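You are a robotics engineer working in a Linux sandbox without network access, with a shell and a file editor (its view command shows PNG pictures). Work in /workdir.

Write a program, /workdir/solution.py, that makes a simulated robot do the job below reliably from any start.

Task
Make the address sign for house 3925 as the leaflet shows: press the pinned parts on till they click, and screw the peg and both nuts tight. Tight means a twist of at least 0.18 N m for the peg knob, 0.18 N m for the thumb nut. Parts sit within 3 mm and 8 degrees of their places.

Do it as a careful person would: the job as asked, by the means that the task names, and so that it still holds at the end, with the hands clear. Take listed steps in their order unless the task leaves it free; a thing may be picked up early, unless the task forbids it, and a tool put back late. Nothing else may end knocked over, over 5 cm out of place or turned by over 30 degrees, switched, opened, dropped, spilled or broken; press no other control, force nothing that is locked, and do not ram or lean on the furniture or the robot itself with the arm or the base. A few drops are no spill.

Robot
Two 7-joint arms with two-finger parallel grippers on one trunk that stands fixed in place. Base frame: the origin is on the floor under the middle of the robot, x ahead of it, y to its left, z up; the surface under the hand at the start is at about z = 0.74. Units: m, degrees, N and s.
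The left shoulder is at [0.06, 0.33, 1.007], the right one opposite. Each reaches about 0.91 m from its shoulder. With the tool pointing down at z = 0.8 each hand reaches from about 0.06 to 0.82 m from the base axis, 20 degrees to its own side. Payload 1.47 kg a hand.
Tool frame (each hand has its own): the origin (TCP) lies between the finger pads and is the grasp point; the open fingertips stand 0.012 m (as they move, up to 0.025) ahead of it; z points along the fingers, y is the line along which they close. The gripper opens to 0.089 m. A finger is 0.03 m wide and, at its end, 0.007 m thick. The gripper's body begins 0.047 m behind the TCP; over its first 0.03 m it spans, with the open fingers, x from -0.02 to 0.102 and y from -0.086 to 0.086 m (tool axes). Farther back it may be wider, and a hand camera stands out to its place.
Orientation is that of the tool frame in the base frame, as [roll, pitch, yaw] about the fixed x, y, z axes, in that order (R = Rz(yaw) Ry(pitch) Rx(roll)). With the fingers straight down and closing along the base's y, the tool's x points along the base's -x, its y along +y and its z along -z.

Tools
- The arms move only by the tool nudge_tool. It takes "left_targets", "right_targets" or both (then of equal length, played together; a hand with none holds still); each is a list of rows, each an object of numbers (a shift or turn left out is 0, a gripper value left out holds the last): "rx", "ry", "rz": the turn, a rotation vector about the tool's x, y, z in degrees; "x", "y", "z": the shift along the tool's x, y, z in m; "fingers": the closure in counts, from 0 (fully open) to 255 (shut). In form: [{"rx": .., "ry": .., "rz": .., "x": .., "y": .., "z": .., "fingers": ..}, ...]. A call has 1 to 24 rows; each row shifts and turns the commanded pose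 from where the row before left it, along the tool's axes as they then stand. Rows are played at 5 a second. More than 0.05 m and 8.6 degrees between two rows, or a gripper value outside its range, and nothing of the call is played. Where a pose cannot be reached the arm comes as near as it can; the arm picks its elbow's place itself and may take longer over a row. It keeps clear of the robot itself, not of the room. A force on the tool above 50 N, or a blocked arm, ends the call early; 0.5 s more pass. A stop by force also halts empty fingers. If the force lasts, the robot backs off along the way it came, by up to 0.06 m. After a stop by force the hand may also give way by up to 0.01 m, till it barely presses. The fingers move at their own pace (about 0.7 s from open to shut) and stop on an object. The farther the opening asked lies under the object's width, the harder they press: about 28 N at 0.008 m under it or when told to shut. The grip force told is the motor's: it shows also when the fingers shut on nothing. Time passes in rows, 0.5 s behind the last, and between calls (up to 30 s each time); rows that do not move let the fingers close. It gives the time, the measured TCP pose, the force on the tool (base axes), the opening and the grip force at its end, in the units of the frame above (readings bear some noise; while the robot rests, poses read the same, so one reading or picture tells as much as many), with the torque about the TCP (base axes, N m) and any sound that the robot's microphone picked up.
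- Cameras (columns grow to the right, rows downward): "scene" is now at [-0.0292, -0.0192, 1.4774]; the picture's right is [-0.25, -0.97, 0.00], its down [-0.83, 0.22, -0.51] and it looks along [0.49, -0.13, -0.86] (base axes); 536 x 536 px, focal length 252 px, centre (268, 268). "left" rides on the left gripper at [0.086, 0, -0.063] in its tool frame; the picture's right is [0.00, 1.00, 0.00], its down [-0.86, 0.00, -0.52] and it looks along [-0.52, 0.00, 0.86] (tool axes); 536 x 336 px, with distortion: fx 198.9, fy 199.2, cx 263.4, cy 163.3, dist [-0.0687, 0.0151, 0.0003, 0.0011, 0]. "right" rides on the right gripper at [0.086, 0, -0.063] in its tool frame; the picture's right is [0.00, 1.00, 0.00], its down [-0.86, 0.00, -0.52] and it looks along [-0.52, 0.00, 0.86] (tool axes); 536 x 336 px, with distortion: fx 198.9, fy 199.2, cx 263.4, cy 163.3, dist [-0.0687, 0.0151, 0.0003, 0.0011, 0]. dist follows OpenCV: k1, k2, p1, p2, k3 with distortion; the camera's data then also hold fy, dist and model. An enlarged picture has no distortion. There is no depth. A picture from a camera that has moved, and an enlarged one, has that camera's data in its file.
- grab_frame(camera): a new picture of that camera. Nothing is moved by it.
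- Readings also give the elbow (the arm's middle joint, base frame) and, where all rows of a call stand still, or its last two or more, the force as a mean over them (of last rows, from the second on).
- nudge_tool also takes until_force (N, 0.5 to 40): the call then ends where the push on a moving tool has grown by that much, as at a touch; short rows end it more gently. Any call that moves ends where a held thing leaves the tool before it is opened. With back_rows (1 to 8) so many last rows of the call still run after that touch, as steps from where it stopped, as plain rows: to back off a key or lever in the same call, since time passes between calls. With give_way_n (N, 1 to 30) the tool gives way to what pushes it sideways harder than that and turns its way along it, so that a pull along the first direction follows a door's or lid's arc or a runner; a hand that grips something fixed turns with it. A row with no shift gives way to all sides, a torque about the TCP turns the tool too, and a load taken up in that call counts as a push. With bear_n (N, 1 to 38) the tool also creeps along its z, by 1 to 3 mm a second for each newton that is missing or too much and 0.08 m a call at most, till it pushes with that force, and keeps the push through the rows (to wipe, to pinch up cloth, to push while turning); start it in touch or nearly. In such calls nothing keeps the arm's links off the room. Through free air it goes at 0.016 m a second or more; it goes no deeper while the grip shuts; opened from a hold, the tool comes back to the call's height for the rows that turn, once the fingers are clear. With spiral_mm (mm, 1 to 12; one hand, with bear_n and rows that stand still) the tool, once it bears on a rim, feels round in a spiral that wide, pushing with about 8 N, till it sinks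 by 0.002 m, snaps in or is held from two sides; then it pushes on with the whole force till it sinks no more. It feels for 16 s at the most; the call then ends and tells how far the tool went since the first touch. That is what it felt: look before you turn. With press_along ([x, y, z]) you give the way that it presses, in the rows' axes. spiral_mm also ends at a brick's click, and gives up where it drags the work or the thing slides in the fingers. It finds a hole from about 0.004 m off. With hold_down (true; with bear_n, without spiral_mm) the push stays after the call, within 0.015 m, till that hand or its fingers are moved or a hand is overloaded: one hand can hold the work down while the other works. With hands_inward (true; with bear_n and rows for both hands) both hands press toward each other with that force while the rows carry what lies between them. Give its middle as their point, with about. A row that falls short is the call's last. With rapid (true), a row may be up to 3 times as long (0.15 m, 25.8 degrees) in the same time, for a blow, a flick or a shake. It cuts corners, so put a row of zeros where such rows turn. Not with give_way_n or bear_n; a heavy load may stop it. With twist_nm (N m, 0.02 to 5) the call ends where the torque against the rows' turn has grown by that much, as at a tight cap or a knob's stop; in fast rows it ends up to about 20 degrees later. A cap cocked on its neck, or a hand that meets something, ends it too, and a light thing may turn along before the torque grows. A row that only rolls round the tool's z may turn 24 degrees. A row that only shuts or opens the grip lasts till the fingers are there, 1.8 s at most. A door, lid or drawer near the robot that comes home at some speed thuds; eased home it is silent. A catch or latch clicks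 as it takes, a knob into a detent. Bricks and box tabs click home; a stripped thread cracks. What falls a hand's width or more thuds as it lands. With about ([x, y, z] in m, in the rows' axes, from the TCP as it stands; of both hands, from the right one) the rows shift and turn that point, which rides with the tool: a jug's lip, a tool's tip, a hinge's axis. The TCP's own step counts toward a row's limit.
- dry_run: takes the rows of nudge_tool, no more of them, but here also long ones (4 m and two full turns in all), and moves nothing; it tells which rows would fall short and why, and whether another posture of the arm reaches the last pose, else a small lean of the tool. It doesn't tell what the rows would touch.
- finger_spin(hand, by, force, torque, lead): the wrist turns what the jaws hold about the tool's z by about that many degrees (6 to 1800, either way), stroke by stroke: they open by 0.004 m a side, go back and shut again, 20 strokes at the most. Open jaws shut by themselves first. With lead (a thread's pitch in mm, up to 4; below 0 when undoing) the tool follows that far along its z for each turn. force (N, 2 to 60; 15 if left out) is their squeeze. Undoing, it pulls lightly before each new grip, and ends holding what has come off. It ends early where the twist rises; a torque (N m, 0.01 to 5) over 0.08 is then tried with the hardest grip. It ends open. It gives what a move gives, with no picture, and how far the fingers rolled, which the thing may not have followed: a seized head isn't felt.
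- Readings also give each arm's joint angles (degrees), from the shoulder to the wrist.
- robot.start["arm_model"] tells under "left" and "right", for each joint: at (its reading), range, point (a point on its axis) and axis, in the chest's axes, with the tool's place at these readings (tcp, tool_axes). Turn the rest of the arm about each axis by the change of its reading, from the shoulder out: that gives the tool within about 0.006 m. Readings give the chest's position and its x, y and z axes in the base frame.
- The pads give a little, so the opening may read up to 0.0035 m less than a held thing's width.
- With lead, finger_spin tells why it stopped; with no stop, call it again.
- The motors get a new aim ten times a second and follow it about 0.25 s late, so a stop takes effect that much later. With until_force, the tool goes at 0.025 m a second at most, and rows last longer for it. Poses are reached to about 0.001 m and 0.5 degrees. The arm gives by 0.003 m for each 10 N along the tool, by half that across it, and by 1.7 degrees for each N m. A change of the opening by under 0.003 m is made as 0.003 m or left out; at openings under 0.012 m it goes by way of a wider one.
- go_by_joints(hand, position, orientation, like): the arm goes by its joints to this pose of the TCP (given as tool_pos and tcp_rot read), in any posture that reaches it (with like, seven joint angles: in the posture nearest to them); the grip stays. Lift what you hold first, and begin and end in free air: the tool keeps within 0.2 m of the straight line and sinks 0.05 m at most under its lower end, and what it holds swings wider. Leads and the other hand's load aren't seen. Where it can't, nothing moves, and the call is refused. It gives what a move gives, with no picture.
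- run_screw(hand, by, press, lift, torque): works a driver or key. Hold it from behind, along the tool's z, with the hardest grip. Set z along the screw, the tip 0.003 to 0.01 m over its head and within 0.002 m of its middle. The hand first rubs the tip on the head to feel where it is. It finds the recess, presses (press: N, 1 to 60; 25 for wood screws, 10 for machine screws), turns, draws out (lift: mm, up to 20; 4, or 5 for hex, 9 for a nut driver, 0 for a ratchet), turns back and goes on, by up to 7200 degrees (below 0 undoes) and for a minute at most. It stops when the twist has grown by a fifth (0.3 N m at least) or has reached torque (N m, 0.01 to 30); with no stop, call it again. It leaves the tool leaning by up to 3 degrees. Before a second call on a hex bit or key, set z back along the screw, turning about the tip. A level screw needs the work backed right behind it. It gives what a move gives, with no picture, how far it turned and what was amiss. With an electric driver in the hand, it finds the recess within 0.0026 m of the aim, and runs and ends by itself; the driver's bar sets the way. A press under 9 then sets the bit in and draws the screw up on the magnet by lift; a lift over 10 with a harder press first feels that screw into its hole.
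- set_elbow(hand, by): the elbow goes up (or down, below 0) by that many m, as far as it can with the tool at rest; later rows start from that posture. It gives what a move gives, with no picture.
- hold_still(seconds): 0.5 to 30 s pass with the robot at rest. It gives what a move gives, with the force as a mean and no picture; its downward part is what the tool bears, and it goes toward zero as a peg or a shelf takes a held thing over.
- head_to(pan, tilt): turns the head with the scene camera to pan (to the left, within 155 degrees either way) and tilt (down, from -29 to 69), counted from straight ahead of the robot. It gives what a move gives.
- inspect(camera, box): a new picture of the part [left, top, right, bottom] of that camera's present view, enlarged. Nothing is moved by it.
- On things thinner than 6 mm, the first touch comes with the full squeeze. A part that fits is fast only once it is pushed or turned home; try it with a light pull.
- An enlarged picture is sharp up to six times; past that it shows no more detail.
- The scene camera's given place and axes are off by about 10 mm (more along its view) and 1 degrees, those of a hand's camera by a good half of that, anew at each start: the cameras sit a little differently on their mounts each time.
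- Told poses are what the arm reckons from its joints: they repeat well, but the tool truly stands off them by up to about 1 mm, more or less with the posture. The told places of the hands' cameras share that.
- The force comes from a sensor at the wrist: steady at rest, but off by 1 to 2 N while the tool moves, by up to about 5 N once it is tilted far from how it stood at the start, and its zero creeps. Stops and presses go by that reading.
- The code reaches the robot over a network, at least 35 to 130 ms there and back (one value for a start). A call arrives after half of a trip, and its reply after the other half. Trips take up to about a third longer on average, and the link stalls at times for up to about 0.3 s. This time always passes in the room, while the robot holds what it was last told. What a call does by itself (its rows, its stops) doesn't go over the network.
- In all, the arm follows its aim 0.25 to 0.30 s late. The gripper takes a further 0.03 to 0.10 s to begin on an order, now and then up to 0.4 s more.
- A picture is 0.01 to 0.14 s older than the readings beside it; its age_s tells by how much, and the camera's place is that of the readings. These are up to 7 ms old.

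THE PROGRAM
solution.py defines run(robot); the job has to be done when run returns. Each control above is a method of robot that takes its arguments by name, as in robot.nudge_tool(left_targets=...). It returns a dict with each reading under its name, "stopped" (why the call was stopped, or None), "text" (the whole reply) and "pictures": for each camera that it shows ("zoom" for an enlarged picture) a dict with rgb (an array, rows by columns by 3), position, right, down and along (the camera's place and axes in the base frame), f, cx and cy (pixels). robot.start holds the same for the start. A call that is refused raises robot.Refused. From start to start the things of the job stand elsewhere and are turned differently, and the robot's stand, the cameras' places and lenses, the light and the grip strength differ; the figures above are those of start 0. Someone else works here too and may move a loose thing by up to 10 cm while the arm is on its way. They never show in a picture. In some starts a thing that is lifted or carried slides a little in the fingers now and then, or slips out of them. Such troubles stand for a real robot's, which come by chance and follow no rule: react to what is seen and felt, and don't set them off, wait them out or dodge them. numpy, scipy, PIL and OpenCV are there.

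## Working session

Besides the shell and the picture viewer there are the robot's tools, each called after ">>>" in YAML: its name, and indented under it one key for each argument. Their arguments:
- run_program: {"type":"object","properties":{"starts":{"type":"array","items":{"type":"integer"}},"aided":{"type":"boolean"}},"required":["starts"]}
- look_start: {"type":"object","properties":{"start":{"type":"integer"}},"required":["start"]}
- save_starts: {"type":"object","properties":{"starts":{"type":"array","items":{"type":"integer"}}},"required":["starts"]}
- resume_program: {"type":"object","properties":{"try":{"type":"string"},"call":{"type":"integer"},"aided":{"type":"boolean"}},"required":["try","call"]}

Start 0 reads:
time: 0.0
left_tool_pos: [0.4531, 0.0944, 1.0294]
left_tcp_rot: [180.0, 0.1, -180.0]
left_contact_force: [0.0, 0.0, 0.0]
left_moment: [0.0, 0.0, 0.0]
left_finger_gap: 0.0888
left_grip_force: 0.0
left_joint angles: [28.6, -4.0, 2.3, 111.1, 0.1, 72.8, -149.1]
left_elbow: [0.087, 0.3129, 1.3031]
right_tool_pos: [0.391, -0.2474, 1.0713]
right_tcp_rot: [-180.0, 0.0, -180.0]
right_contact_force: [0.0, 0.0, 0.0]
right_moment: [0.0, 0.0, 0.0]
right_finger_gap: 0.0888
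right_grip_force: 0.0
right_joint angles: [75.2, -41.2, -42.4, 123.7, -26.4, 89.3, -138.9]
right_elbow: [0.053, -0.4981, 1.253]
chest position: [0.0, -0.0001, 1.0069]
chest axes: [[1.0, 0.0004, 0.0], [-0.0004, 1.0, 0.0], [0.0, 0.0, 1.0]]
head pan, tilt: [-14.8, 59.3]
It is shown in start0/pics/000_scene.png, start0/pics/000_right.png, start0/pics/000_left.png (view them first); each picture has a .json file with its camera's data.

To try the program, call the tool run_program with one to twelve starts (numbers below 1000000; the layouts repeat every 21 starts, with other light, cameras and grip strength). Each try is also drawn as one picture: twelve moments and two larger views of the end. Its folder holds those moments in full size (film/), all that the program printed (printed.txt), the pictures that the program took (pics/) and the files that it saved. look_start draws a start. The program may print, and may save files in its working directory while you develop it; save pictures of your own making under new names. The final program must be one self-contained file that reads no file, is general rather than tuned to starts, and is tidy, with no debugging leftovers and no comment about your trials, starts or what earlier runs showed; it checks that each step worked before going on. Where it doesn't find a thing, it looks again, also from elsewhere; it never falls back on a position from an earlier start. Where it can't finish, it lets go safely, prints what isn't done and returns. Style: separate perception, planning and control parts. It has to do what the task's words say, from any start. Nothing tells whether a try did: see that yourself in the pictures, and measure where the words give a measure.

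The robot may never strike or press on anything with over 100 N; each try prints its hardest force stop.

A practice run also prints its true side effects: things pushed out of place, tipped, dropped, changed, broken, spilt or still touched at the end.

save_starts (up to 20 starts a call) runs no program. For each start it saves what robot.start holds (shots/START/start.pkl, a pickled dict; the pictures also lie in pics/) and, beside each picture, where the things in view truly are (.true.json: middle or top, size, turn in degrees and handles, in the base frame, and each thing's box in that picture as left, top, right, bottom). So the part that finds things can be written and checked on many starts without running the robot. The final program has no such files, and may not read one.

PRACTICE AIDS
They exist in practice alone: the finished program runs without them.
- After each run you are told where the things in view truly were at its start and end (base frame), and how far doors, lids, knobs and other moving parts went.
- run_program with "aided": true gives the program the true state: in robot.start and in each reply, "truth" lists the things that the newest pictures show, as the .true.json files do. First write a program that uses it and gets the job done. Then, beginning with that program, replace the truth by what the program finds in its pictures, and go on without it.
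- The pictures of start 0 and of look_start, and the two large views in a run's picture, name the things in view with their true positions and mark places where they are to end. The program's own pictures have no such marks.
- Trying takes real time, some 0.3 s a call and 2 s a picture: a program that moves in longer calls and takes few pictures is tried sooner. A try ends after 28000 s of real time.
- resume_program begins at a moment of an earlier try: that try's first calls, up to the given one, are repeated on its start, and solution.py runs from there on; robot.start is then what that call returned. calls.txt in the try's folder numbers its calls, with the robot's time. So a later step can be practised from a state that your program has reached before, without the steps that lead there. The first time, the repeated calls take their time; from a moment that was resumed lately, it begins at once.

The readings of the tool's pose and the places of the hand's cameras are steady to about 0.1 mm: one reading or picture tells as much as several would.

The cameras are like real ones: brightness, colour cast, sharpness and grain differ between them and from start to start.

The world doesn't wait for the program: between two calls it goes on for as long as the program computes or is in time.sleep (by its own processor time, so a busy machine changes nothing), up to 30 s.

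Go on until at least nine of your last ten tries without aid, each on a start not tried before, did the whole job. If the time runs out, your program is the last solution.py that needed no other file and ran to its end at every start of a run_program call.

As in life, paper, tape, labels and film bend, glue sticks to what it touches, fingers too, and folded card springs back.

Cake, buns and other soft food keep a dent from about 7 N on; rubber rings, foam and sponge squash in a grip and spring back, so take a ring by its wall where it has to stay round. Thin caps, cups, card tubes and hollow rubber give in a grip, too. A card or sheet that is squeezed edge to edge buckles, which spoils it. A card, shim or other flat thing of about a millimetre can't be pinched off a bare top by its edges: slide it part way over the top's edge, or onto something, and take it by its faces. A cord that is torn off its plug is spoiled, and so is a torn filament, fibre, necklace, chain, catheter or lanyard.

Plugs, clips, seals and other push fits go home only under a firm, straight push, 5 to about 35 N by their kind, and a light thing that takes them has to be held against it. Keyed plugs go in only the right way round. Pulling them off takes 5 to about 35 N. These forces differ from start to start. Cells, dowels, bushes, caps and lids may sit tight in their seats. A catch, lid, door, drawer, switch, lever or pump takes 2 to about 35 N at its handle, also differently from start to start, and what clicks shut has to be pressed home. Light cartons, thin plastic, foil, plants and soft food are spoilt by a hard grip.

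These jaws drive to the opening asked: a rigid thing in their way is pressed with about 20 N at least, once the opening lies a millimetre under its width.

```bash
cd /workdir; ls -laR . | head -50; cat start0/pics/*.json; nproc; free -g; python3 -c "import cv2, scipy, numpy; print(cv2.__version__, scipy.__version__, numpy.__version__)"; pip list 2>/dev/null | head -50
```

```text
.:
total 16
drwxr-xr-x  4 agent agent 4096 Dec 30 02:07 .
drwxr-xr-x 22 root  root  4096 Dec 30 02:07 ..
drwxr-xr-x  2 agent agent 4096 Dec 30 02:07 pics
drwxr-xr-x  3 agent agent 4096 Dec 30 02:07 start0

./pics:
total 8
drwxr-xr-x 2 agent agent 4096 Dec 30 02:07 .
drwxr-xr-x 4 agent agent 4096 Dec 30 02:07 ..

./start0:
total 12
drwxr-xr-x 3 agent agent 4096 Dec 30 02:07 .
drwxr-xr-x 4 agent agent 4096 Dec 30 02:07 ..
drwxr-xr-x 2 agent agent 4096 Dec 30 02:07 pics

./start0/pics:
total 1048
drwxr-xr-x 2 agent agent   4096 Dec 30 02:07 .
drwxr-xr-x 3 agent agent   4096 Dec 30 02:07 ..
-rw-r--r-- 1 agent agent    270 Jan  1  1970 000_left.json
-rw-r--r-- 1 agent agent 272290 Jan  1  1970 000_left.png
-rw-r--r-- 1 agent agent    272 Jan  1  1970 000_right.json
-rw-r--r-- 1 agent agent 304053 Jan  1  1970 000_right.png
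-rw-r--r-- 1 agent agent    198 Jan  1  1970 000_scene.json
-rw-r--r-- 1 agent agent 466977 Jan  1  1970 000_scene.png
{"position": [0.3673, 0.0942, 1.0925], "right": [-0.0002, 1.0, 0.0], "down": [0.8557, 0.0001, 0.5176], "along": [0.5176, 0.0001, -0.8557], "f": 198.9, "cx": 263.4, "cy": 163.3, "fy": 199.2, "dist": [-0.0687, 0.0151, 0.0003, 0.0011, 0], "model": "radial", "age_s": 0.081}{"position": [0.3045, -0.2474, 1.1345], "right": [-0.0001, 1.0, 0.0003], "down": [0.8564, -0.0, 0.5165], "along": [0.5165, 0.0003, -0.8564], "f": 198.9, "cx": 263.4, "cy": 163.3, "fy": 199.2, "dist": [-0.0687, 0.0151, 0.0003, 0.0011, 0], "model": "radial", "age_s": 0.076}{"position": [-0.0292, -0.0192, 1.4774], "right": [-0.2544, -0.9671, 0.0], "down": [-0.8313, 0.2187, -0.511], "along": [0.4942, -0.13, -0.8596], "f": 251.5, "cx": 268.0, "cy": 268.0, "age_s": 0.097}2
               total        used        free      shared  buff/cache   available
Mem:               3           0           3           0           0           3
Swap:              0           0           0
4.12.0 1.16.1 2.3.5
```

View /workdir/start0/pics/000_scene.png

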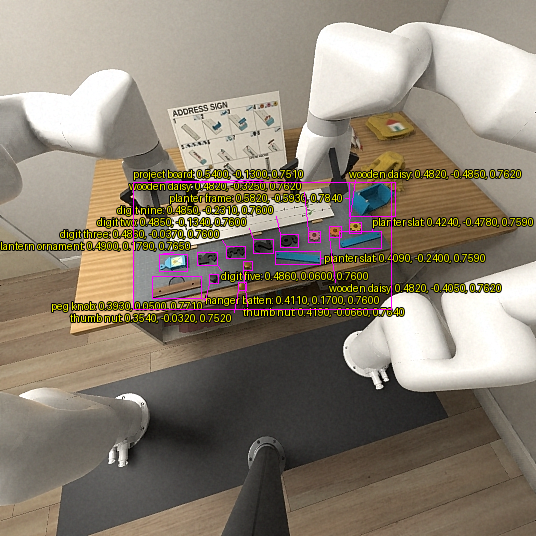

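View /workdir/start0/pics/000_right.png

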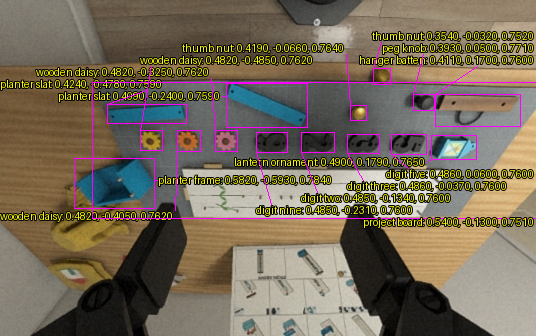

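View /workdir/start0/pics/000_left.png

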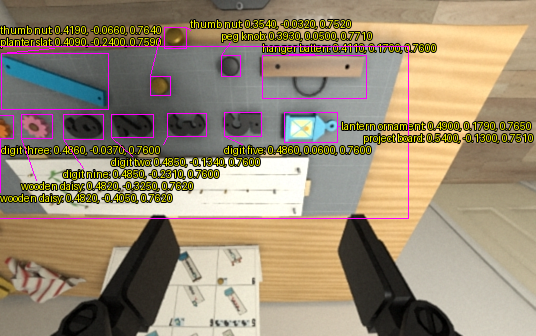

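>>> save_starts:
  starts: [0,1,2,3,4,5,6,7,8,9,10,11,12,13,14,15,16,17,18,19]

```text
shots/0: start.pkl, pics/000_scene.true.json, pics/000_right.true.json, pics/000_left.true.json
shots/1: start.pkl, pics/000_scene.true.json, pics/000_right.true.json, pics/000_left.true.json
shots/2: start.pkl, pics/000_scene.true.json, pics/000_right.true.json, pics/000_left.true.json
shots/3: start.pkl, pics/000_scene.true.json, pics/000_right.true.json, pics/000_left.true.json
shots/4: start.pkl, pics/000_scene.true.json, pics/000_right.true.json, pics/000_left.true.json
shots/5: start.pkl, pics/000_scene.true.json, pics/000_right.true.json, pics/000_left.true.json
shots/6: start.pkl, pics/000_scene.true.json, pics/000_right.true.json, pics/000_left.true.json
shots/7: start.pkl, pics/000_scene.true.json, pics/000_right.true.json, pics/000_left.true.json
shots/8: start.pkl, pics/000_scene.true.json, pics/000_right.true.json, pics/000_left.true.json
shots/9: start.pkl, pics/000_scene.true.json, pics/000_right.true.json, pics/000_left.true.json
shots/10: start.pkl, pics/000_scene.true.json, pics/000_right.true.json, pics/000_left.true.json
shots/11: start.pkl, pics/000_scene.true.json, pics/000_right.true.json, pics/000_left.true.json
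shots/12: start.pkl, pics/000_scene.true.json, pics/000_right.true.json, pics/000_left.true.json
shots/13: start.pkl, pics/000_scene.true.json, pics/000_right.true.json, pics/000_left.true.json
shots/14: start.pkl, pics/000_scene.true.json, pics/000_right.true.json, pics/000_left.true.json
shots/15: start.pkl, pics/000_scene.true.json, pics/000_right.true.json, pics/000_left.true.json
shots/16: start.pkl, pics/000_scene.true.json, pics/000_right.true.json, pics/000_left.true.json
shots/17: start.pkl, pics/000_scene.true.json, pics/000_right.true.json, pics/000_left.true.json
shots/18: start.pkl, pics/000_scene.true.json, pics/000_right.true.json, pics/000_left.true.json
shots/19: start.pkl, pics/000_scene.true.json, pics/000_right.true.json, pics/000_left.true.json
```

```bash
cd /workdir; ls -R shots | head -40; cat shots/0/pics/*scene*.true.json; python3 -c "
import pickle
d=pickle.load(open('shots/0/start.pkl','rb'))
for k,v in d.items():
    if k!='pictures': print(k,':',v)
for k,v in d['pictures'].items(): print(k,{a:(b if a!='rgb' else b.shape) for a,b in v.items()})
"
```

```text
shots:
0
1
10
11
12
13
14
15
16
17
18
19
2
3
4
5
6
7
8
9

shots/0:
pics
start.pkl

shots/0/pics:
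000_left.json
000_left.png
000_left.true.json
000_right.json
000_right.png
000_right.true.json
000_scene.json
000_scene.png
000_scene.true.json

shots/1:
pics
start.pkl
{"time_s": 0.0, "things": [{"name": "lantern ornament", "centre": [0.49, 0.179, 0.765], "size": [0.092, 0.046, 0.02], "yaw": -90.0, "tilt": 0, "foot_top_z": [0.755, 0.775], "box": [159, 254, 187, 271]}, {"name": "hanger batten", "centre": [0.411, 0.17, 0.76], "size": [0.061, 0.151, 0.01], "yaw": -180.0, "tilt": 0, "foot_top_z": [0.755, 0.765], "box": [152, 276, 201, 298]}, {"name": "planter frame", "centre": [0.582, -0.593, 0.784], "size": [0.072, 0.151, 0.064], "yaw": 18.0, "tilt": 8, "foot_top_z": [0.74, 0.828], "box": [349, 182, 395, 216]}, {"name": "planter slat", "centre": [0.409, -0.24, 0.759], "size": [0.026, 0.151, 0.009], "yaw": -22.0, "tilt": 0, "foot_top_z": [0.755, 0.764], "box": [275, 251, 320, 264]}, {"name": "planter slat", "centre": [0.424, -0.478, 0.759], "size": [0.026, 0.151, 0.009], "yaw": 3.0, "tilt": 0, "foot_top_z": [0.755, 0.764], "box": [339, 231, 381, 248]}, {"name": "digit five", "centre": [0.486, 0.06, 0.76], "size": [0.064, 0.04, 0.011], "yaw": -90.0, "tilt": 0, "foot_top_z": [0.755, 0.766], "box": [197, 252, 217, 265]}, {"name": "digit three", "centre": [0.486, -0.037, 0.76], "size": [0.063, 0.04, 0.011], "yaw": -90.0, "tilt": 0, "foot_top_z": [0.755, 0.766], "box": [226, 246, 245, 258]}, {"name": "digit two", "centre": [0.485, -0.134, 0.76], "size": [0.063, 0.04, 0.011], "yaw": -90.0, "tilt": 0, "foot_top_z": [0.755, 0.766], "box": [253, 239, 273, 253]}, {"name": "digit nine", "centre": [0.485, -0.231, 0.76], "size": [0.063, 0.041, 0.011], "yaw": -90.0, "tilt": 0, "foot_top_z": [0.755, 0.766], "box": [280, 234, 298, 247]}, {"name": "wooden daisy", "centre": [0.482, -0.325, 0.762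], "size": [0.042, 0.04, 0.014], "yaw": -90.0, "tilt": 0, "foot_top_z": [0.755, 0.769], "box": [308, 231, 320, 242]}, {"name": "wooden daisy", "centre": [0.482, -0.405, 0.762], "size": [0.042, 0.04, 0.014], "yaw": -90.0, "tilt": 0, "foot_top_z": [0.755, 0.769], "box": [329, 226, 341, 237]}, {"name": "wooden daisy", "centre": [0.482, -0.485, 0.762], "size": [0.042, 0.04, 0.014], "yaw": -90.0, "tilt": 0, "foot_top_z": [0.755, 0.769], "box": [349, 222, 361, 233]}, {"name": "peg knob", "centre": [0.393, 0.05, 0.771], "size": [0.027, 0.027, 0.032], "yaw": -49.0, "tilt": 0, "foot_top_z": [0.755, 0.786], "box": [209, 274, 218, 283]}, {"name": "thumb nut", "centre": [0.419, -0.066, 0.764], "size": [0.027, 0.027, 0.018], "yaw": 73.0, "tilt": 0, "foot_top_z": [0.755, 0.772], "box": [243, 261, 252, 270]}, {"name": "thumb nut", "centre": [0.354, -0.032, 0.752], "size": [0.027, 0.027, 0.018], "yaw": -54.0, "tilt": 40, "foot_top_z": [0.733, 0.771], "box": [238, 282, 246, 290]}, {"name": "project board", "centre": [0.54, -0.13, 0.751], "size": [0.88, 0.35, 0.023], "yaw": -90.0, "tilt": 0, "foot_top_z": [0.74, 0.763], "box": [133, 182, 391, 309]}]}stopped : None
text : time: 0.0
left_tool_pos: [0.4531, 0.0944, 1.0294]
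left_tcp_rot: [180.0, 0.1, -180.0]
left_contact_force: [0.0, 0.0, 0.0]
left_moment: [0.0, 0.0, 0.0]
left_finger_gap: 0.0888
left_grip_force: 0.0
left_joint angles: [28.6, -4.0, 2.3, 111.1, 0.1, 72.8, -149.1]
left_elbow: [0.087, 0.3129, 1.3031]
right_tool_pos: [0.391, -0.2474, 1.0713]
right_tcp_rot: [-180.0, 0.0, -180.0]
right_contact_force: [0.0, 0.0, 0.0]
right_moment: [0.0, 0.0, 0.0]
right_finger_gap: 0.0888
right_grip_force: 0.0
right_joint angles: [75.2, -41.2, -42.4, 123.7, -26.4, 89.3, -138.9]
right_elbow: [0.053, -0.4981, 1.253]
chest position: [0.0, -0.0001, 1.0069]
chest axes: [[1.0, 0.0004, 0.0], [-0.0004, 1.0, 0.0], [0.0, 0.0, 1.0]]
head pan, tilt: [-14.8, 59.3]
time : 0.0
left_tool_pos : [0.4531, 0.0944, 1.0294]
left_tcp_rot : [180.0, 0.1, -180.0]
left_contact_force : [0.0, 0.0, 0.0]
left_moment : [0.0, 0.0, 0.0]
left_finger_gap : 0.0888
left_grip_force : 0.0
left_joint angles : [28.6, -4.0, 2.3, 111.1, 0.1, 72.8, -149.1]
left_elbow : [0.087, 0.3129, 1.3031]
right_tool_pos : [0.391, -0.2474, 1.0713]
right_tcp_rot : [-180.0, 0.0, -180.0]
right_contact_force : [0.0, 0.0, 0.0]
right_moment : [0.0, 0.0, 0.0]
right_finger_gap : 0.0888
right_grip_force : 0.0
right_joint angles : [75.2, -41.2, -42.4, 123.7, -26.4, 89.3, -138.9]
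right_elbow : [0.053, -0.4981, 1.253]
chest position : [0.0, -0.0001, 1.0069]
chest axes : [[1.0, 0.0004, 0.0], [-0.0004, 1.0, 0.0], [0.0, 0.0, 1.0]]
head pan, tilt : [-14.8, 59.3]
arm_model : {'left': {'at': [28.65, -3.97, 2.25, 111.11, 0.11, 72.77, -149.13], 'range': [[-175.0, 175.0], [-116.0, 118.0], [-175.0, 175.0], [-3.0, 181.0], [-175.0, 175.0], [-95.0, 178.0], [-175.0, 175.0]], 'point': [[0.06, 0.33, 0.0], [0.06, 0.33, 0.0], [0.0422, 0.3397, 0.2923], [0.0872, 0.3128, 0.2959], [0.3876, 0.1331, 0.269], [0.3876, 0.1331, 0.269], [0.453, 0.0941, 0.1721]], 'axis': [[0.0, 0.0, -1.0], [0.4794, 0.8776, 0.0], [0.0607, -0.0332, -0.9976], [0.5135, 0.8581, 0.0027], [-0.8204, 0.49, 0.2948], [0.513, 0.8584, 0.0008], [-0.0016, 0.0, 1.0]], 'slides': [False, False, False, False, False, False, False], 'tcp': [0.4533, 0.0941, 0.0223], 'tool_axes': [[-1.0, -0.0002, -0.0016], [-0.0002, 1.0, 0.0], [0.0016, 0.0, -1.0]]}, 'right': {'at': [75.22, -41.23, -42.35, 123.73, -26.37, 89.25, -138.88], 'range': [[-175.0, 175.0], [-116.0, 118.0], [-175.0, 175.0], [-3.0, 181.0], [-175.0, 175.0], [-95.0, 178.0], [-175.0, 175.0]], 'point': [[0.06, -0.33, 0.0], [0.06, -0.33, 0.0], [0.0107, -0.5167, 0.2203], [0.0524, -0.4975, 0.2459], [0.3336, -0.2976, 0.3111], [0.3336, -0.2976, 0.3111], [0.3909, -0.2476, 0.2141]], 'axis': [[0.0, 0.0, 1.0], [-0.9669, 0.2551, 0.0], [-0.1682, -0.6373, 0.752], [-0.5853, 0.6784, 0.4441], [0.7531, 0.6578, -0.0125], [-0.6579, 0.7531, -0.0001], [0.0005, 0.0003, -1.0]], 'slides': [False, False, False, False, False, False, False], 'tcp': [0.391, -0.2475, 0.0643], 'tool_axes': [[-1.0, -0.0003, -0.0005], [-0.0003, 1.0, 0.0003], [0.0005, 0.0003, -1.0]]}}
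scene {'position': array([-0.0292, -0.0192,  1.4774]), 'right': array([-0.2544, -0.9671,  0.    ]), 'down': array([-0.8313,  0.2187, -0.511 ]), 'along': array([ 0.4942, -0.13  , -0.8596]), 'f': 251.5, 'cx': 268.0, 'cy': 268.0, 'age_s': 0.097, 'rgb': (536, 536, 3)}
right {'position': array([ 0.3045, -0.2474,  1.1345]), 'right': array([-1.e-04,  1.e+00,  3.e-04]), 'down': array([ 0.8564, -0.    ,  0.5165]), 'along': array([ 5.165e-01,  3.000e-04, -8.564e-01]), 'f': 198.9, 'cx': 263.4, 'cy': 163.3, 'fy': 199.2, 'dist': array([-0.0687,  0.0151,  0.0003,  0.0011,  0.    ]), 'model': 'radial', 'age_s': 0.076, 'rgb': (336, 536, 3)}
left {'position': array([0.3673, 0.0942, 1.0925]), 'right': array([-2.e-04,  1.e+00,  0.e+00]), 'down': array([8.557e-01, 1.000e-04, 5.176e-01]), 'along': array([ 5.176e-01,  1.000e-04, -8.557e-01]), 'f': 198.9, 'cx': 263.4, 'cy': 163.3, 'fy': 199.2, 'dist': array([-0.0687,  0.0151,  0.0003,  0.0011,  0.    ]), 'model': 'radial', 'age_s': 0.081, 'rgb': (336, 536, 3)}
```

```bash
cd /workdir; mkdir -p dev; cat > dev/tr.py <<'E'
import json,glob,pickle
for s in range(20):
    th={}
    allt=[]
    for c in ['scene','left','right']:
        for t in json.load(open(f'shots/{s}/pics/000_{c}.true.json'))['things']:
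            k=(t['name'],tuple(t['centre']))
            if k not in th: th[k]=t
    d=pickle.load(open(f'shots/{s}/start.pkl','rb'))
    print('== start',s,d['left_tool_pos'],d['right_tool_pos'],d['head pan, tilt'],d['chest position'],d['chest axes'][0])
    for k,t in sorted(th.items()):
        print('   %-17s'%t['name'],t['centre'],t['size'],t['yaw'],t['tilt'],t['foot_top_z'],{a:b for a,b in t.items() if a not in('name','centre','size','yaw','tilt','foot_top_z','box')} or '')
E
python3 dev/tr.py | head -110
python3 - <<'E'
from PIL import Image
ims=[Image.open(f'/workdir/shots/{s}/pics/000_scene.png') for s in range(12)]
W=Image.new('RGB',(536*4,400*3))
for i,im in enumerate(ims): W.paste(im.crop((0,40,536,440)),((i%4)*536,(i//4)*400))
W.save('/workdir/dev/m.png')
E
```

```text
== start 0 [0.4531, 0.0944, 1.0294] [0.391, -0.2474, 1.0713] [-14.8, 59.3] [0.0, -0.0001, 1.0069] [1.0, 0.0004, 0.0]
   digit five        [0.486, 0.06, 0.76] [0.064, 0.04, 0.011] -90.0 0 [0.755, 0.766] 
   digit nine        [0.485, -0.231, 0.76] [0.063, 0.041, 0.011] -90.0 0 [0.755, 0.766] 
   digit three       [0.486, -0.037, 0.76] [0.063, 0.04, 0.011] -90.0 0 [0.755, 0.766] 
   digit two         [0.485, -0.134, 0.76] [0.063, 0.04, 0.011] -90.0 0 [0.755, 0.766] 
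   hanger batten     [0.411, 0.17, 0.76] [0.061, 0.151, 0.01] -180.0 0 [0.755, 0.765] 
   lantern ornament  [0.49, 0.179, 0.765] [0.092, 0.046, 0.02] -90.0 0 [0.755, 0.775] 
   peg knob          [0.393, 0.05, 0.771] [0.027, 0.027, 0.032] -49.0 0 [0.755, 0.786] 
   planter frame     [0.582, -0.593, 0.784] [0.072, 0.151, 0.064] 18.0 8 [0.74, 0.828] 
   planter slat      [0.409, -0.24, 0.759] [0.026, 0.151, 0.009] -22.0 0 [0.755, 0.764] 
   planter slat      [0.424, -0.478, 0.759] [0.026, 0.151, 0.009] 3.0 0 [0.755, 0.764] 
   project board     [0.54, -0.13, 0.751] [0.88, 0.35, 0.023] -90.0 0 [0.74, 0.763] 
   thumb nut         [0.354, -0.032, 0.752] [0.027, 0.027, 0.018] -54.0 40 [0.733, 0.771] 
   thumb nut         [0.419, -0.066, 0.764] [0.027, 0.027, 0.018] 73.0 0 [0.755, 0.772] 
   wooden daisy      [0.482, -0.485, 0.762] [0.042, 0.04, 0.014] -90.0 0 [0.755, 0.769] 
   wooden daisy      [0.482, -0.405, 0.762] [0.042, 0.04, 0.014] -90.0 0 [0.755, 0.769] 
   wooden daisy      [0.482, -0.325, 0.762] [0.042, 0.04, 0.014] -90.0 0 [0.755, 0.769] 
== start 1 [0.4359, 0.1552, 1.0703] [0.3961, -0.2392, 1.0895] [-12.5, 58.7] [-0.0001, -0.0, 1.0069] [1.0, 0.0004, 0.0]
   digit five        [0.386, 0.11, 0.76] [0.064, 0.04, 0.011] -90.0 0 [0.755, 0.766] 
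   digit nine        [0.385, -0.181, 0.76] [0.063, 0.041, 0.011] -90.0 0 [0.755, 0.766] 
   digit three       [0.386, 0.013, 0.76] [0.063, 0.04, 0.011] -90.0 0 [0.755, 0.766] 
   digit two         [0.385, -0.084, 0.76] [0.063, 0.04, 0.011] -90.0 0 [0.755, 0.766] 
   hanger batten     [0.311, 0.22, 0.76] [0.061, 0.151, 0.01] -180.0 0 [0.755, 0.765] 
   lantern ornament  [0.418, 0.288, 0.765] [0.092, 0.046, 0.02] -170.0 0 [0.755, 0.775] 
   peg knob          [0.272, 0.075, 0.771] [0.027, 0.027, 0.032] -99.0 0 [0.755, 0.786] 
   planter frame     [0.561, -0.548, 0.783] [0.072, 0.151, 0.064] -66.0 10 [0.74, 0.825] 
   planter slat      [0.312, -0.415, 0.759] [0.026, 0.151, 0.009] 0.0 0 [0.755, 0.764] 
   planter slat      [0.312, -0.23, 0.759] [0.026, 0.151, 0.009] 0.0 0 [0.755, 0.764] 
   project board     [0.44, -0.08, 0.751] [0.88, 0.35, 0.023] -90.0 0 [0.74, 0.763] 
   thumb nut         [0.28, -0.107, 0.764] [0.027, 0.027, 0.018] 76.0 0 [0.755, 0.772] 
   thumb nut         [0.302, -0.008, 0.764] [0.027, 0.027, 0.018] 90.0 0 [0.755, 0.772] 
   wooden daisy      [0.368, -0.281, 0.762] [0.042, 0.04, 0.014] 3.0 0 [0.755, 0.769] 
   wooden daisy      [0.394, -0.355, 0.762] [0.042, 0.04, 0.014] -159.0 0 [0.755, 0.769] 
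   wooden daisy      [0.418, -0.544, 0.747] [0.042, 0.04, 0.014] -69.0 0 [0.74, 0.754] 
== start 2 [0.5434, 0.3513, 0.9969] [0.3709, -0.1242, 1.0978] [-9.0, 53.2] [0.0, 0.0001, 1.0071] [1.0, 0.0004, 0.0]
   digit five        [0.536, 0.16, 0.76] [0.064, 0.04, 0.011] -90.0 0 [0.755, 0.766] 
   digit nine        [0.549, -0.117, 0.76] [0.063, 0.041, 0.011] 131.0 0 [0.755, 0.766] 
   digit three       [0.517, 0.065, 0.76] [0.063, 0.04, 0.011] 165.0 0 [0.755, 0.766] 
   digit two         [0.535, -0.034, 0.76] [0.063, 0.04, 0.011] -90.0 0 [0.755, 0.766] 
   hanger batten     [0.461, 0.27, 0.76] [0.061, 0.151, 0.01] -180.0 0 [0.755, 0.765] 
   lantern ornament  [0.54, 0.279, 0.765] [0.092, 0.046, 0.02] -90.0 0 [0.755, 0.775] 
   peg knob          [0.522, 0.353, 0.771] [0.027, 0.027, 0.032] -6.0 0 [0.755, 0.786] 
   planter frame     [0.58, -0.504, 0.783] [0.072, 0.151, 0.064] -8.0 8 [0.74, 0.825] 
   planter slat      [0.462, -0.365, 0.759] [0.026, 0.151, 0.009] 0.0 0 [0.755, 0.764] 
   planter slat      [0.462, -0.18, 0.759] [0.026, 0.151, 0.009] 0.0 0 [0.755, 0.764] 
   project board     [0.59, -0.03, 0.751] [0.88, 0.35, 0.023] -90.0 0 [0.74, 0.763] 
   thumb nut         [0.404, 0.148, 0.752] [0.027, 0.027, 0.018] -20.0 39 [0.735, 0.769] 
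   thumb nut         [0.421, -0.074, 0.764] [0.027, 0.027, 0.018] 110.0 0 [0.755, 0.772] 
   wooden daisy      [0.52, -0.218, 0.762] [0.042, 0.04, 0.014] 20.0 0 [0.755, 0.769] 
   wooden daisy      [0.542, -0.297, 0.762] [0.042, 0.04, 0.014] 43.0 0 [0.755, 0.769] 
   wooden daisy      [0.682, -0.365, 0.762] [0.042, 0.04, 0.014] 2.0 0 [0.755, 0.769] 
== start 3 [0.4527, 0.0975, 1.0017] [0.3728, -0.2741, 1.0702] [-11.3, 62.3] [-0.0001, 0.0001, 1.0069] [1.0, 0.0004, 0.0]
   digit five        [0.459, 0.046, 0.76] [0.064, 0.04, 0.011] -132.0 0 [0.755, 0.766] 
   digit nine        [0.485, -0.231, 0.76] [0.063, 0.041, 0.011] -90.0 0 [0.755, 0.766] 
   digit three       [0.489, -0.059, 0.76] [0.063, 0.04, 0.011] -160.0 0 [0.755, 0.766] 
   digit two         [0.485, -0.134, 0.76] [0.063, 0.04, 0.011] -90.0 0 [0.755, 0.766] 
   hanger batten     [0.373, 0.206, 0.76] [0.061, 0.151, 0.01] -30.0 0 [0.755, 0.765] 
   lantern ornament  [0.513, 0.255, 0.765] [0.092, 0.046, 0.02] -52.0 0 [0.755, 0.775] 
   peg knob          [0.374, 0.06, 0.771] [0.027, 0.027, 0.032] 176.0 0 [0.755, 0.786] 
   planter frame     [0.603, -0.57, 0.787] [0.072, 0.151, 0.064] 34.0 0 [0.755, 0.819] 
   planter slat      [0.412, -0.465, 0.759] [0.026, 0.151, 0.009] 0.0 0 [0.755, 0.764] 
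   planter slat      [0.413, -0.218, 0.759] [0.026, 0.151, 0.009] 15.0 0 [0.755, 0.764] 
   project board     [0.54, -0.13, 0.751] [0.88, 0.35, 0.023] -90.0 0 [0.74, 0.763] 
   thumb nut         [0.369, -0.032, 0.764] [0.027, 0.027, 0.018] -79.0 0 [0.755, 0.772] 
   thumb nut         [0.516, 0.14, 0.764] [0.027, 0.027, 0.018] 14.0 0 [0.755, 0.772] 
   wooden daisy      [0.482, -0.405, 0.762] [0.042, 0.04, 0.014] -90.0 0 [0.755, 0.769] 
   wooden daisy      [0.482, -0.325, 0.762] [0.042, 0.04, 0.014] -90.0 0 [0.755, 0.769] 
   wooden daisy      [0.487, -0.518, 0.762] [0.042, 0.04, 0.014] 87.0 0 [0.755, 0.769] 
== start 4 [0.416, 0.203, 1.0834] [0.4409, -0.1411, 1.0415] [2.7, 52.3] [0.0001, -0.0001, 1.0069] [1.0, 0.0004, 0.0]
   digit five        [0.536, 0.16, 0.76] [0.064, 0.04, 0.011] -90.0 0 [0.755, 0.766] 
   digit nine        [0.535, -0.131, 0.76] [0.063, 0.041, 0.011] -90.0 0 [0.755, 0.766] 
   digit three       [0.534, 0.048, 0.76] [0.063, 0.04, 0.011] -177.0 0 [0.755, 0.766] 
   digit two         [0.504, -0.052, 0.76] [0.063, 0.04, 0.011] -29.0 0 [0.755, 0.766] 
   hanger batten     [0.453, 0.333, 0.76] [0.061, 0.151, 0.01] 174.0 0 [0.755, 0.765] 
   lantern ornament  [0.54, 0.279, 0.765] [0.092, 0.046, 0.02] -90.0 0 [0.755, 0.775] 
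   peg knob          [0.426, 0.163, 0.771] [0.027, 0.027, 0.032] 142.0 0 [0.755, 0.786] 
   planter frame     [0.684, -0.482, 0.785] [0.072, 0.151, 0.064] 125.0 11 [0.74, 0.83] 
   planter slat      [0.462, -0.365, 0.759] [0.026, 0.151, 0.009] 0.0 0 [0.755, 0.764] 
   planter slat      [0.462, -0.18, 0.759] [0.026, 0.151, 0.009] 0.0 0 [0.755, 0.764] 
   project board     [0.59, -0.03, 0.751] [0.88, 0.35, 0.023] -90.0 0 [0.74, 0.763] 
   thumb nut         [0.428, -0.066, 0.764] [0.027, 0.027, 0.018] -121.0 0 [0.755, 0.772] 
   thumb nut         [0.451, 0.078, 0.764] [0.027, 0.027, 0.018] 118.0 0 [0.755, 0.772] 
   wooden daisy      [0.53, -0.44, 0.762] [0.042, 0.04, 0.014] -66.0 0 [0.755, 0.769] 
   wooden daisy      [0.532, -0.305, 0.762] [0.042, 0.04, 0.014] -90.0 0 [0.755, 0.769] 
   wooden daisy      [0.532, -0.225, 0.762] [0.042, 0.04, 0.014] -90.0 0 [0.755, 0.769] 
== start 5 [0.4242, 0.1858, 1.0401] [0.4258, -0.1806, 1.0505] [-8.8, 51.7] [-0.0, 0.0001, 1.007] [1.0, 0.0004, 0.0]
   digit five        [0.536, 0.16, 0.76] [0.064, 0.04, 0.011] -90.0 0 [0.755, 0.766] 
   digit nine        [0.535, -0.131, 0.76] [0.063, 0.041, 0.011] -90.0 0 [0.755, 0.766] 
   digit three       [0.553, 0.07, 0.76] [0.063, 0.04, 0.011] 121.0 0 [0.755, 0.766] 
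   digit two         [0.496, -0.064, 0.76] [0.063, 0.04, 0.011] 5.0 0 [0.755, 0.766] 
   hanger batten     [0.461, 0.27, 0.76] [0.061, 0.151, 0.01] -180.0 0 [0.755, 0.765] 
   lantern ornament  [0.54, 0.279, 0.765] [0.092, 0.046, 0.02] -90.0 0 [0.755, 0.775] 
   peg knob          [0.462, 0.13, 0.771] [0.027, 0.027, 0.032] -90.0 0 [0.755, 0.786] 
   planter frame     [0.702, -0.45, 0.787] [0.072, 0.151, 0.064] -8.0 0 [0.755, 0.819] 
   planter slat      [0.445, -0.436, 0.759] [0.026, 0.151, 0.009] -147.0 0 [0.755, 0.764] 
   planter slat      [0.462, -0.18, 0.759] [0.026, 0.151, 0.009] 0.0 0 [0.755, 0.764] 
   project board     [0.59, -0.03, 0.751] [0.88, 0.35, 0.023] -90.0 0 [0.74, 0.763] 
   thumb nut         [0.419, -0.011, 0.764] [0.027, 0.027, 0.018] -160.0 0 [0.755, 0.772] 
   thumb nut         [0.462, 0.06, 0.764] [0.027, 0.027, 0.018] -90.0 0 [0.755, 0.772] 
   wooden daisy      [0.511, -0.313, 0.762] [0.042, 0.04, 0.014] 163.0 0 [0.755, 0.769] 
   wooden daisy      [0.532, -0.225, 0.762] [0.042, 0.04, 0.014] -90.0 0 [0.755, 0.769] 
   wooden daisy      [0.54, -0.483, 0.756] [0.042, 0.04, 0.014] 167.0 28 [0.738, 0.774] 
== start 6 [0.4154, 0.2035, 1.0864] [0.4397, -0.1442, 0.9928] [-5.1, 57.1] [-0.0, 0.0, 1.0071] [1.0, 0.0004, 0.0]
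   digit five        [0.37, 0.139, 0.76] [0.064, 0.04, 0.011] -13.0 0 [0.755, 0.766] 
   digit nine        [0.385, -0.131, 0.76] [0.063, 0.041, 0.011] -90.0 0 [0.755, 0.766] 
   digit three       [0.386, 0.063, 0.76] [0.063, 0.04, 0.011] -90.0 0 [0.755, 0.766] 
   digit two         [0.373, -0.008, 0.76] [0.063, 0.04, 0.011] -2.0 0 [0.755, 0.766] 
   hanger batten     [0.275, 0.288, 0.76] [0.061, 0.151, 0.01] 4.0 0 [0.755, 0.765] 
   lantern ornament  [0.379, 0.335, 0.765] [0.092, 0.046, 0.02] -64.0 0 [0.755, 0.775] 
   peg knob          [0.294, 0.129, 0.771] [0.027, 0.027, 0.032] -75.0 0 [0.755, 0.786] Traceback (most recent call last):
  File "/workdir/dev/tr.py", line 12, in <module>
    print('   %-17s'%t['name'],t['centre'],t['size'],t['yaw'],t['tilt'],t['foot_top_z'],{a:b for a,b in t.items() if a not in('name','centre','size','yaw','tilt','foot_top_z','box')} or '')
    ~~~~~^^^^^^^^^^^^^^^^^^^^^^^^^^^^^^^^^^^^^^^^^^^^^^^^^^^^^^^^^^^^^^^^^^^^^^^^^^^^^^^^^^^^^^^^^^^^^^^^^^^^^^^^^^^^^^^^^^^^^^^^^^^^^^^^^^^^^^^^^^^^^^^^^^^^^^^^^^^^^^^^^^^^^^^^^^^^^^^^^^^^
BrokenPipeError: [Errno 32] Broken pipe
```

View /workdir/dev/m.png

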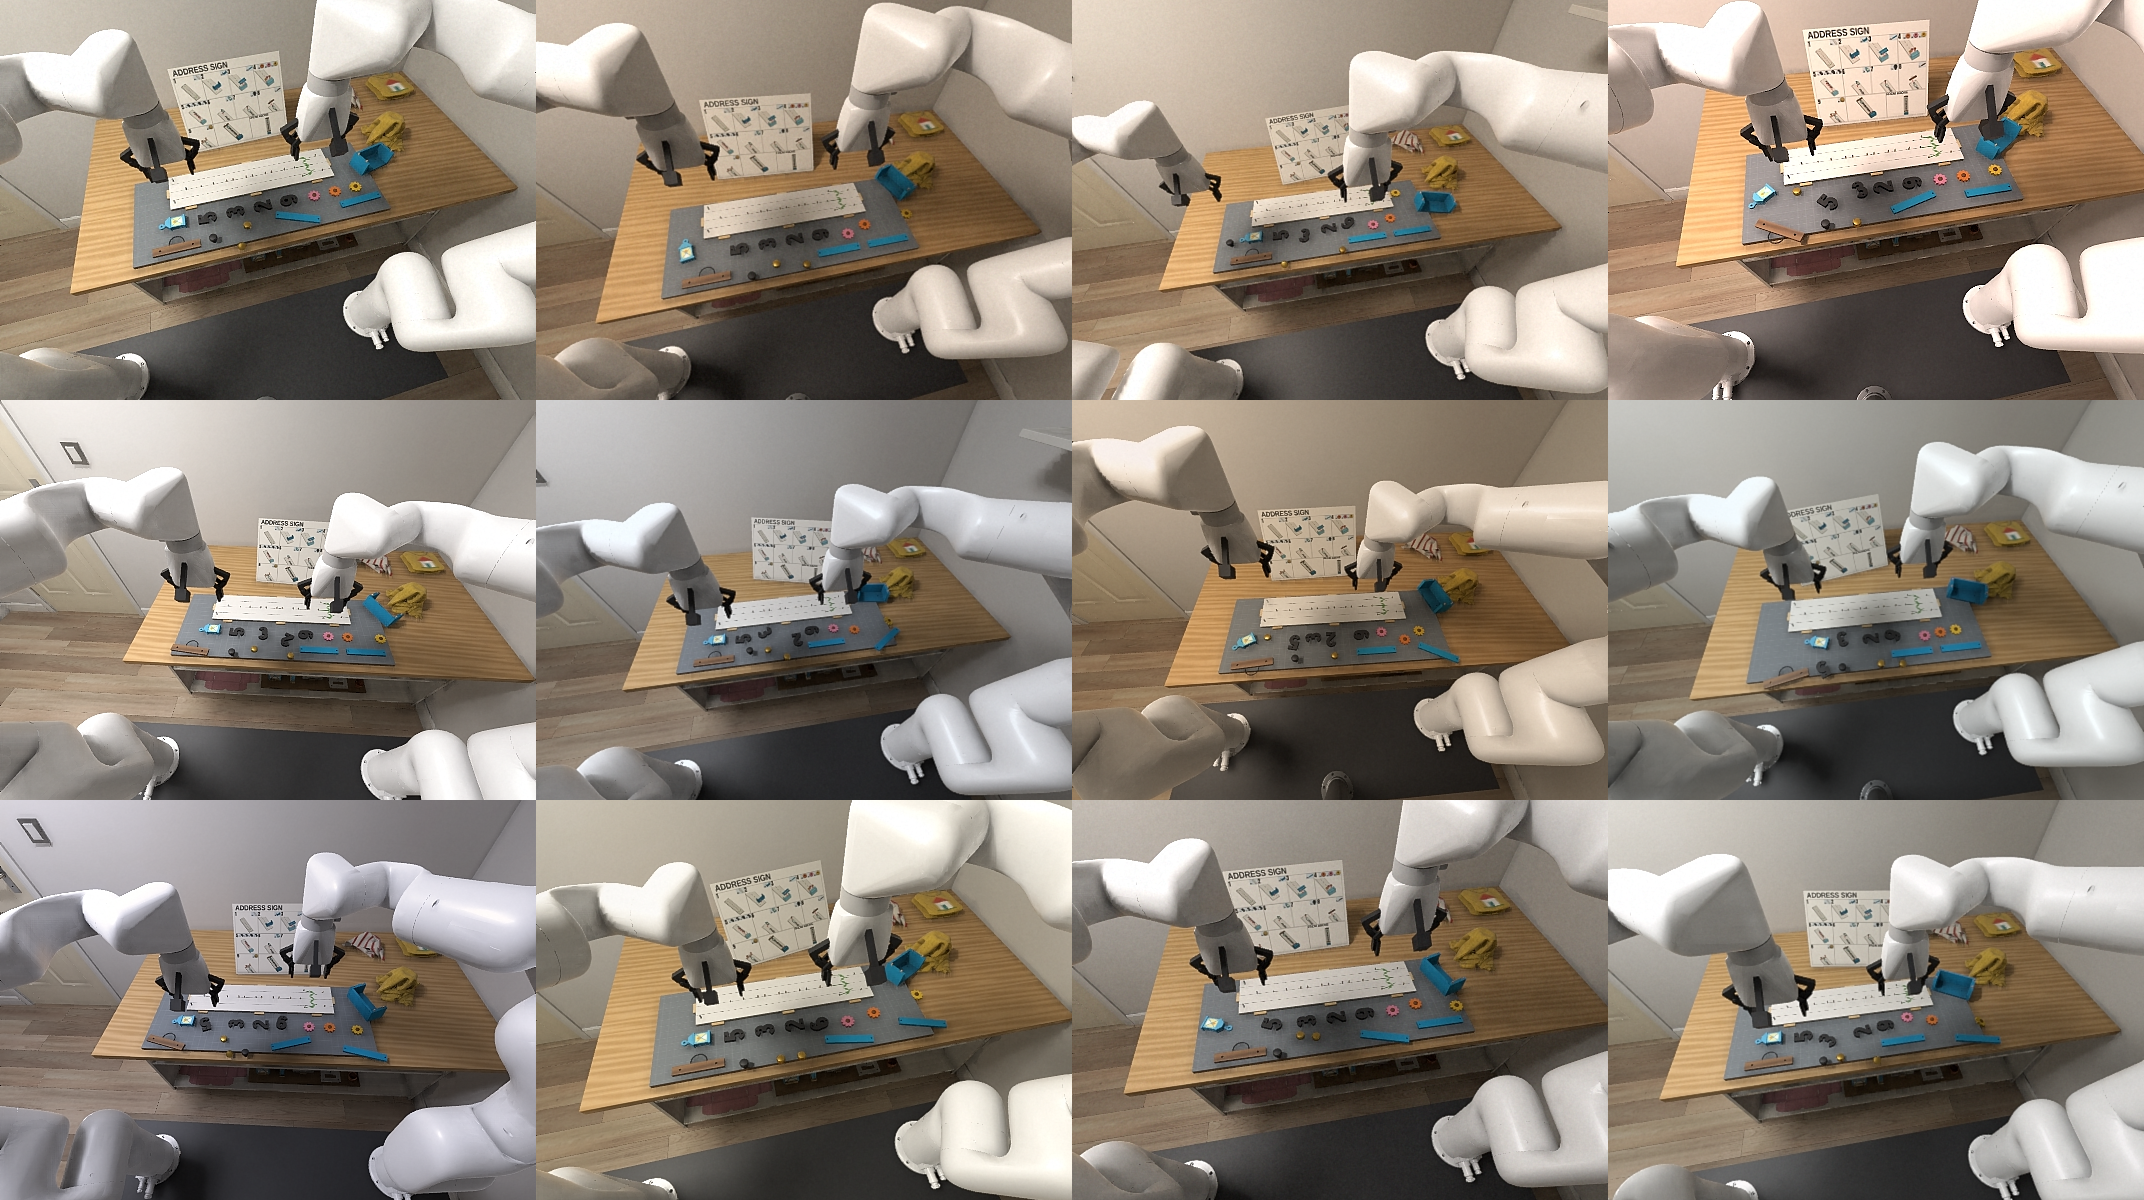

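```bash
cd /workdir; cat > solution.py <<'E'
import numpy as np
from PIL import Image
def run(robot):
    def sv(r,n):
        p=r['pictures']['zoom']; Image.fromarray(p['rgb']).save(n+'.png'); print(n,{k:(v if k!='rgb' else v.shape) for k,v in p.items()}); print(r['text'])
    sv(robot.inspect(camera='scene',box=[165,85,290,195]),'leaf')
    sv(robot.inspect(camera='scene',box=[165,85,235,145]),'leaf1')
    sv(robot.inspect(camera='scene',box=[220,85,290,145]),'leaf2')
    sv(robot.inspect(camera='scene',box=[170,130,240,190]),'leaf3')
    sv(robot.inspect(camera='scene',box=[220,125,290,185]),'leaf4')
    sv(robot.inspect(camera='left',box=[20,130,330,240]),'board')
    print(robot.start.get('truth'))
E
cat > dev/tr.py <<'E'
import json,glob,pickle,sys
import collections
D=collections.defaultdict(list)
for s in range(20):
    th={}
    for c in ['scene','left','right']:
        for t in json.load(open(f'shots/{s}/pics/000_{c}.true.json'))['things']:
            k=(t['name'],tuple(t['centre']))
            if k not in th: th[k]=t
    b=[t for t in th.values() if t['name']=='project board'][0]
    print(s,len(th),b['centre'],b['yaw'],' | '.join('%s %.3f %.3f z%.3f y%d t%d'%(t['name'],t['centre'][0]-b['centre'][0],t['centre'][1]-b['centre'][1],t['foot_top_z'][0],t['yaw'],t['tilt']) for t in th.values() if (t['tilt']>0 or t['foot_top_z'][0]<0.754 or t['foot_top_z'][0]>0.756) and t is not b))
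    for t in th.values(): D[t['name']].append((t['centre'][0],t['centre'][1],t['centre'][0]-b['centre'][0],t['centre'][1]-b['centre'][1]))
import numpy as np
for k,v in D.items(): print(k,len(v),np.min(v,0).round(3),np.max(v,0).round(3))
E
python3 dev/tr.py
```

```text
0 16 [0.54, -0.13, 0.751] -90.0 planter frame 0.042 -0.463 z0.740 y18 t8 | thumb nut -0.186 0.098 z0.733 y-54 t40
1 16 [0.44, -0.08, 0.751] -90.0 planter frame 0.121 -0.468 z0.740 y-66 t10 | wooden daisy -0.022 -0.464 z0.740 y-69 t0
2 16 [0.59, -0.03, 0.751] -90.0 planter frame -0.010 -0.474 z0.740 y-8 t8 | thumb nut -0.186 0.178 z0.735 y-20 t39
3 16 [0.54, -0.13, 0.751] -90.0 
4 16 [0.59, -0.03, 0.751] -90.0 planter frame 0.094 -0.452 z0.740 y125 t11
5 16 [0.59, -0.03, 0.751] -90.0 wooden daisy -0.050 -0.453 z0.738 y167 t28
6 16 [0.44, -0.03, 0.751] -90.0 planter frame 0.113 -0.453 z0.740 y-73 t14Traceback (most recent call last):
  File "/workdir/dev/tr.py", line 10, in <module>
    b=[t for t in th.values() if t['name']=='project board'][0]
      ~~~~~~~~~~~~~~~~~~~~~~~~~~~~~~~~~~~~~~~~~~~~~~~~~~~~~~^^^
IndexError: list index out of range
```

>>> run_program:
  starts: [0]
  aided: true

```text
start 0: the program ran to its end; ended at 2 s after 6 calls; force stops 0; side effects: none; picture: runs/002_start0/film.png
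truly, at the start (base frame, m): lantern ornament middle [0.49, 0.179, 0.765], turned -90.0 degrees; hanger batten middle [0.411, 0.17, 0.76], turned -180.0 degrees; planter frame middle [0.582, -0.593, 0.784], turned 18.0 degrees; planter slat middle [0.409, -0.24, 0.759], turned -22.0 degrees; planter slat middle [0.424, -0.478, 0.759], turned 3.0 degrees; digit five middle [0.486, 0.06, 0.76], turned -90.0 degrees; digit three middle [0.486, -0.037, 0.76], turned -90.0 degrees; digit two middle [0.485, -0.134, 0.76], turned -90.0 degrees; digit nine middle [0.485, -0.231, 0.76], turned -90.0 degrees; wooden daisy middle [0.482, -0.325, 0.762], turned -90.0 degrees; wooden daisy middle [0.482, -0.405, 0.762], turned -90.0 degrees; wooden daisy middle [0.482, -0.485, 0.762], turned -90.0 degrees; peg knob middle [0.393, 0.05, 0.771], turned -49.0 degrees; thumb nut middle [0.419, -0.066, 0.764], turned 73.0 degrees; thumb nut middle [0.354, -0.032, 0.752], turned -54.0 degrees; project board middle [0.54, -0.13, 0.751], turned -90.0 degrees
truly, at the end (base frame, m): lantern ornament middle [0.49, 0.179, 0.765], turned -90.0 degrees; hanger batten middle [0.411, 0.17, 0.76], turned -180.0 degrees; planter frame middle [0.582, -0.593, 0.784], turned 18.0 degrees; planter slat middle [0.409, -0.24, 0.759], turned -22.0 degrees; planter slat middle [0.424, -0.478, 0.759], turned 3.0 degrees; digit five middle [0.486, 0.06, 0.76], turned -90.0 degrees; digit three middle [0.486, -0.037, 0.76], turned -90.0 degrees; digit two middle [0.485, -0.134, 0.76], turned -90.0 degrees; digit nine middle [0.485, -0.231, 0.76], turned -90.0 degrees; wooden daisy middle [0.482, -0.325, 0.762], turned -90.0 degrees; wooden daisy middle [0.482, -0.405, 0.762], turned -90.0 degrees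; wooden daisy middle [0.482, -0.485, 0.762], turned -90.0 degrees; peg knob middle [0.393, 0.05, 0.771], turned -49.0 degrees; thumb nut middle [0.419, -0.066, 0.764], turned 73.0 degrees; thumb nut middle [0.354, -0.032, 0.752], turned -54.0 degrees; project board middle [0.54, -0.13, 0.751], turned -90.0 degrees
8.557e-01, -2.000e-04,  5.176e-01]), 'along': array([ 0.5176,  0.    , -0.8557]), 'f': 320.6, 'cx': 426.9, 'cy': 128.0, 'age_s': 0.076, 'rgb': (332, 536, 3)}
1.61 times; it has an f, cx and cy of its own
[{'name': 'lantern ornament', 'centre': [0.49, 0.179, 0.765], 'size': [0.092, 0.046, 0.02], 'yaw': -90.0, 'tilt': 0, 'foot_top_z': [0.755, 0.775]}, {'name': 'hanger batten', 'centre': [0.411, 0.17, 0.76], 'size': [0.061, 0.151, 0.01], 'yaw': -180.0, 'tilt': 0, 'foot_top_z': [0.755, 0.765]}, {'name': 'planter frame', 'centre': [0.582, -0.593, 0.784], 'size': [0.072, 0.151, 0.064], 'yaw': 18.0, 'tilt': 8, 'foot_top_z': [0.74, 0.828]}, {'name': 'planter slat', 'centre': [0.409, -0.24, 0.759], 'size': [0.026, 0.151, 0.009], 'yaw': -22.0, 'tilt': 0, 'foot_top_z': [0.755, 0.764]}, {'name': 'planter slat', 'centre': [0.424, -0.478, 0.759], 'size': [0.026, 0.151, 0.009], 'yaw': 3.0, 'tilt': 0, 'foot_top_z': [0.755, 0.764]}, {'name': 'digit five', 'centre': [0.486, 0.06, 0.76], 'size': [0.064, 0.04, 0.011], 'yaw': -90.0, 'tilt': 0, 'foot_top_z': [0.755, 0.766]}, {'name': 'digit three', 'centre': [0.486, -0.037, 0.76], 'size': [0.063, 0.04, 0.011], 'yaw': -90.0, 'tilt': 0, 'foot_top_z': [0.755, 0.766]}, {'name': 'digit two', 'centre': [0.485, -0.134, 0.76], 'size': [0.063, 0.04, 0.011], 'yaw': -90.0, 'tilt': 0, 'foot_top_z': [0.755, 0.766]}, {'name': 'digit nine', 'centre': [0.485, -0.231, 0.76], 'size': [0.063, 0.041, 0.011], 'yaw': -90.0, 'tilt': 0, 'foot_top_z': [0.755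, 0.766]}, {'name': 'wooden daisy', 'centre': [0.482, -0.325, 0.762], 'size': [0.042, 0.04, 0.014], 'yaw': -90.0, 'tilt': 0, 'foot_top_z': [0.755, 0.769]}, {'name': 'wooden daisy', 'centre': [0.482, -0.405, 0.762], 'size': [0.042, 0.04, 0.014], 'yaw': -90.0, 'tilt': 0, 'foot_top_z': [0.755, 0.769]}, {'name': 'wooden daisy', 'centre': [0.482, -0.485, 0.762], 'size': [0.042, 0.04, 0.014], 'yaw': -90.0, 'tilt': 0, 'foot_top_z': [0.755, 0.769]}, {'name': 'peg knob', 'centre': [0.393, 0.05, 0.771], 'size': [0.027, 0.027, 0.032], 'yaw': -49.0, 'tilt': 0, 'foot_top_z': [0.755, 0.786]}, {'name': 'thumb nut', 'centre': [0.419, -0.066, 0.764], 'size': [0.027, 0.027, 0.018], 'yaw': 73.0, 'tilt': 0, 'foot_top_z': [0.755, 0.772]}, {'name': 'thumb nut', 'centre': [0.354, -0.032, 0.752], 'size': [0.027, 0.027, 0.018], 'yaw': -54.0, 'tilt': 40, 'foot_top_z': [0.733, 0.771]}, {'name': 'project board', 'centre': [0.54, -0.13, 0.751], 'size': [0.88, 0.35, 0.023], 'yaw': -90.0, 'tilt': 0, 'foot_top_z': [0.74, 0.763]}]
```

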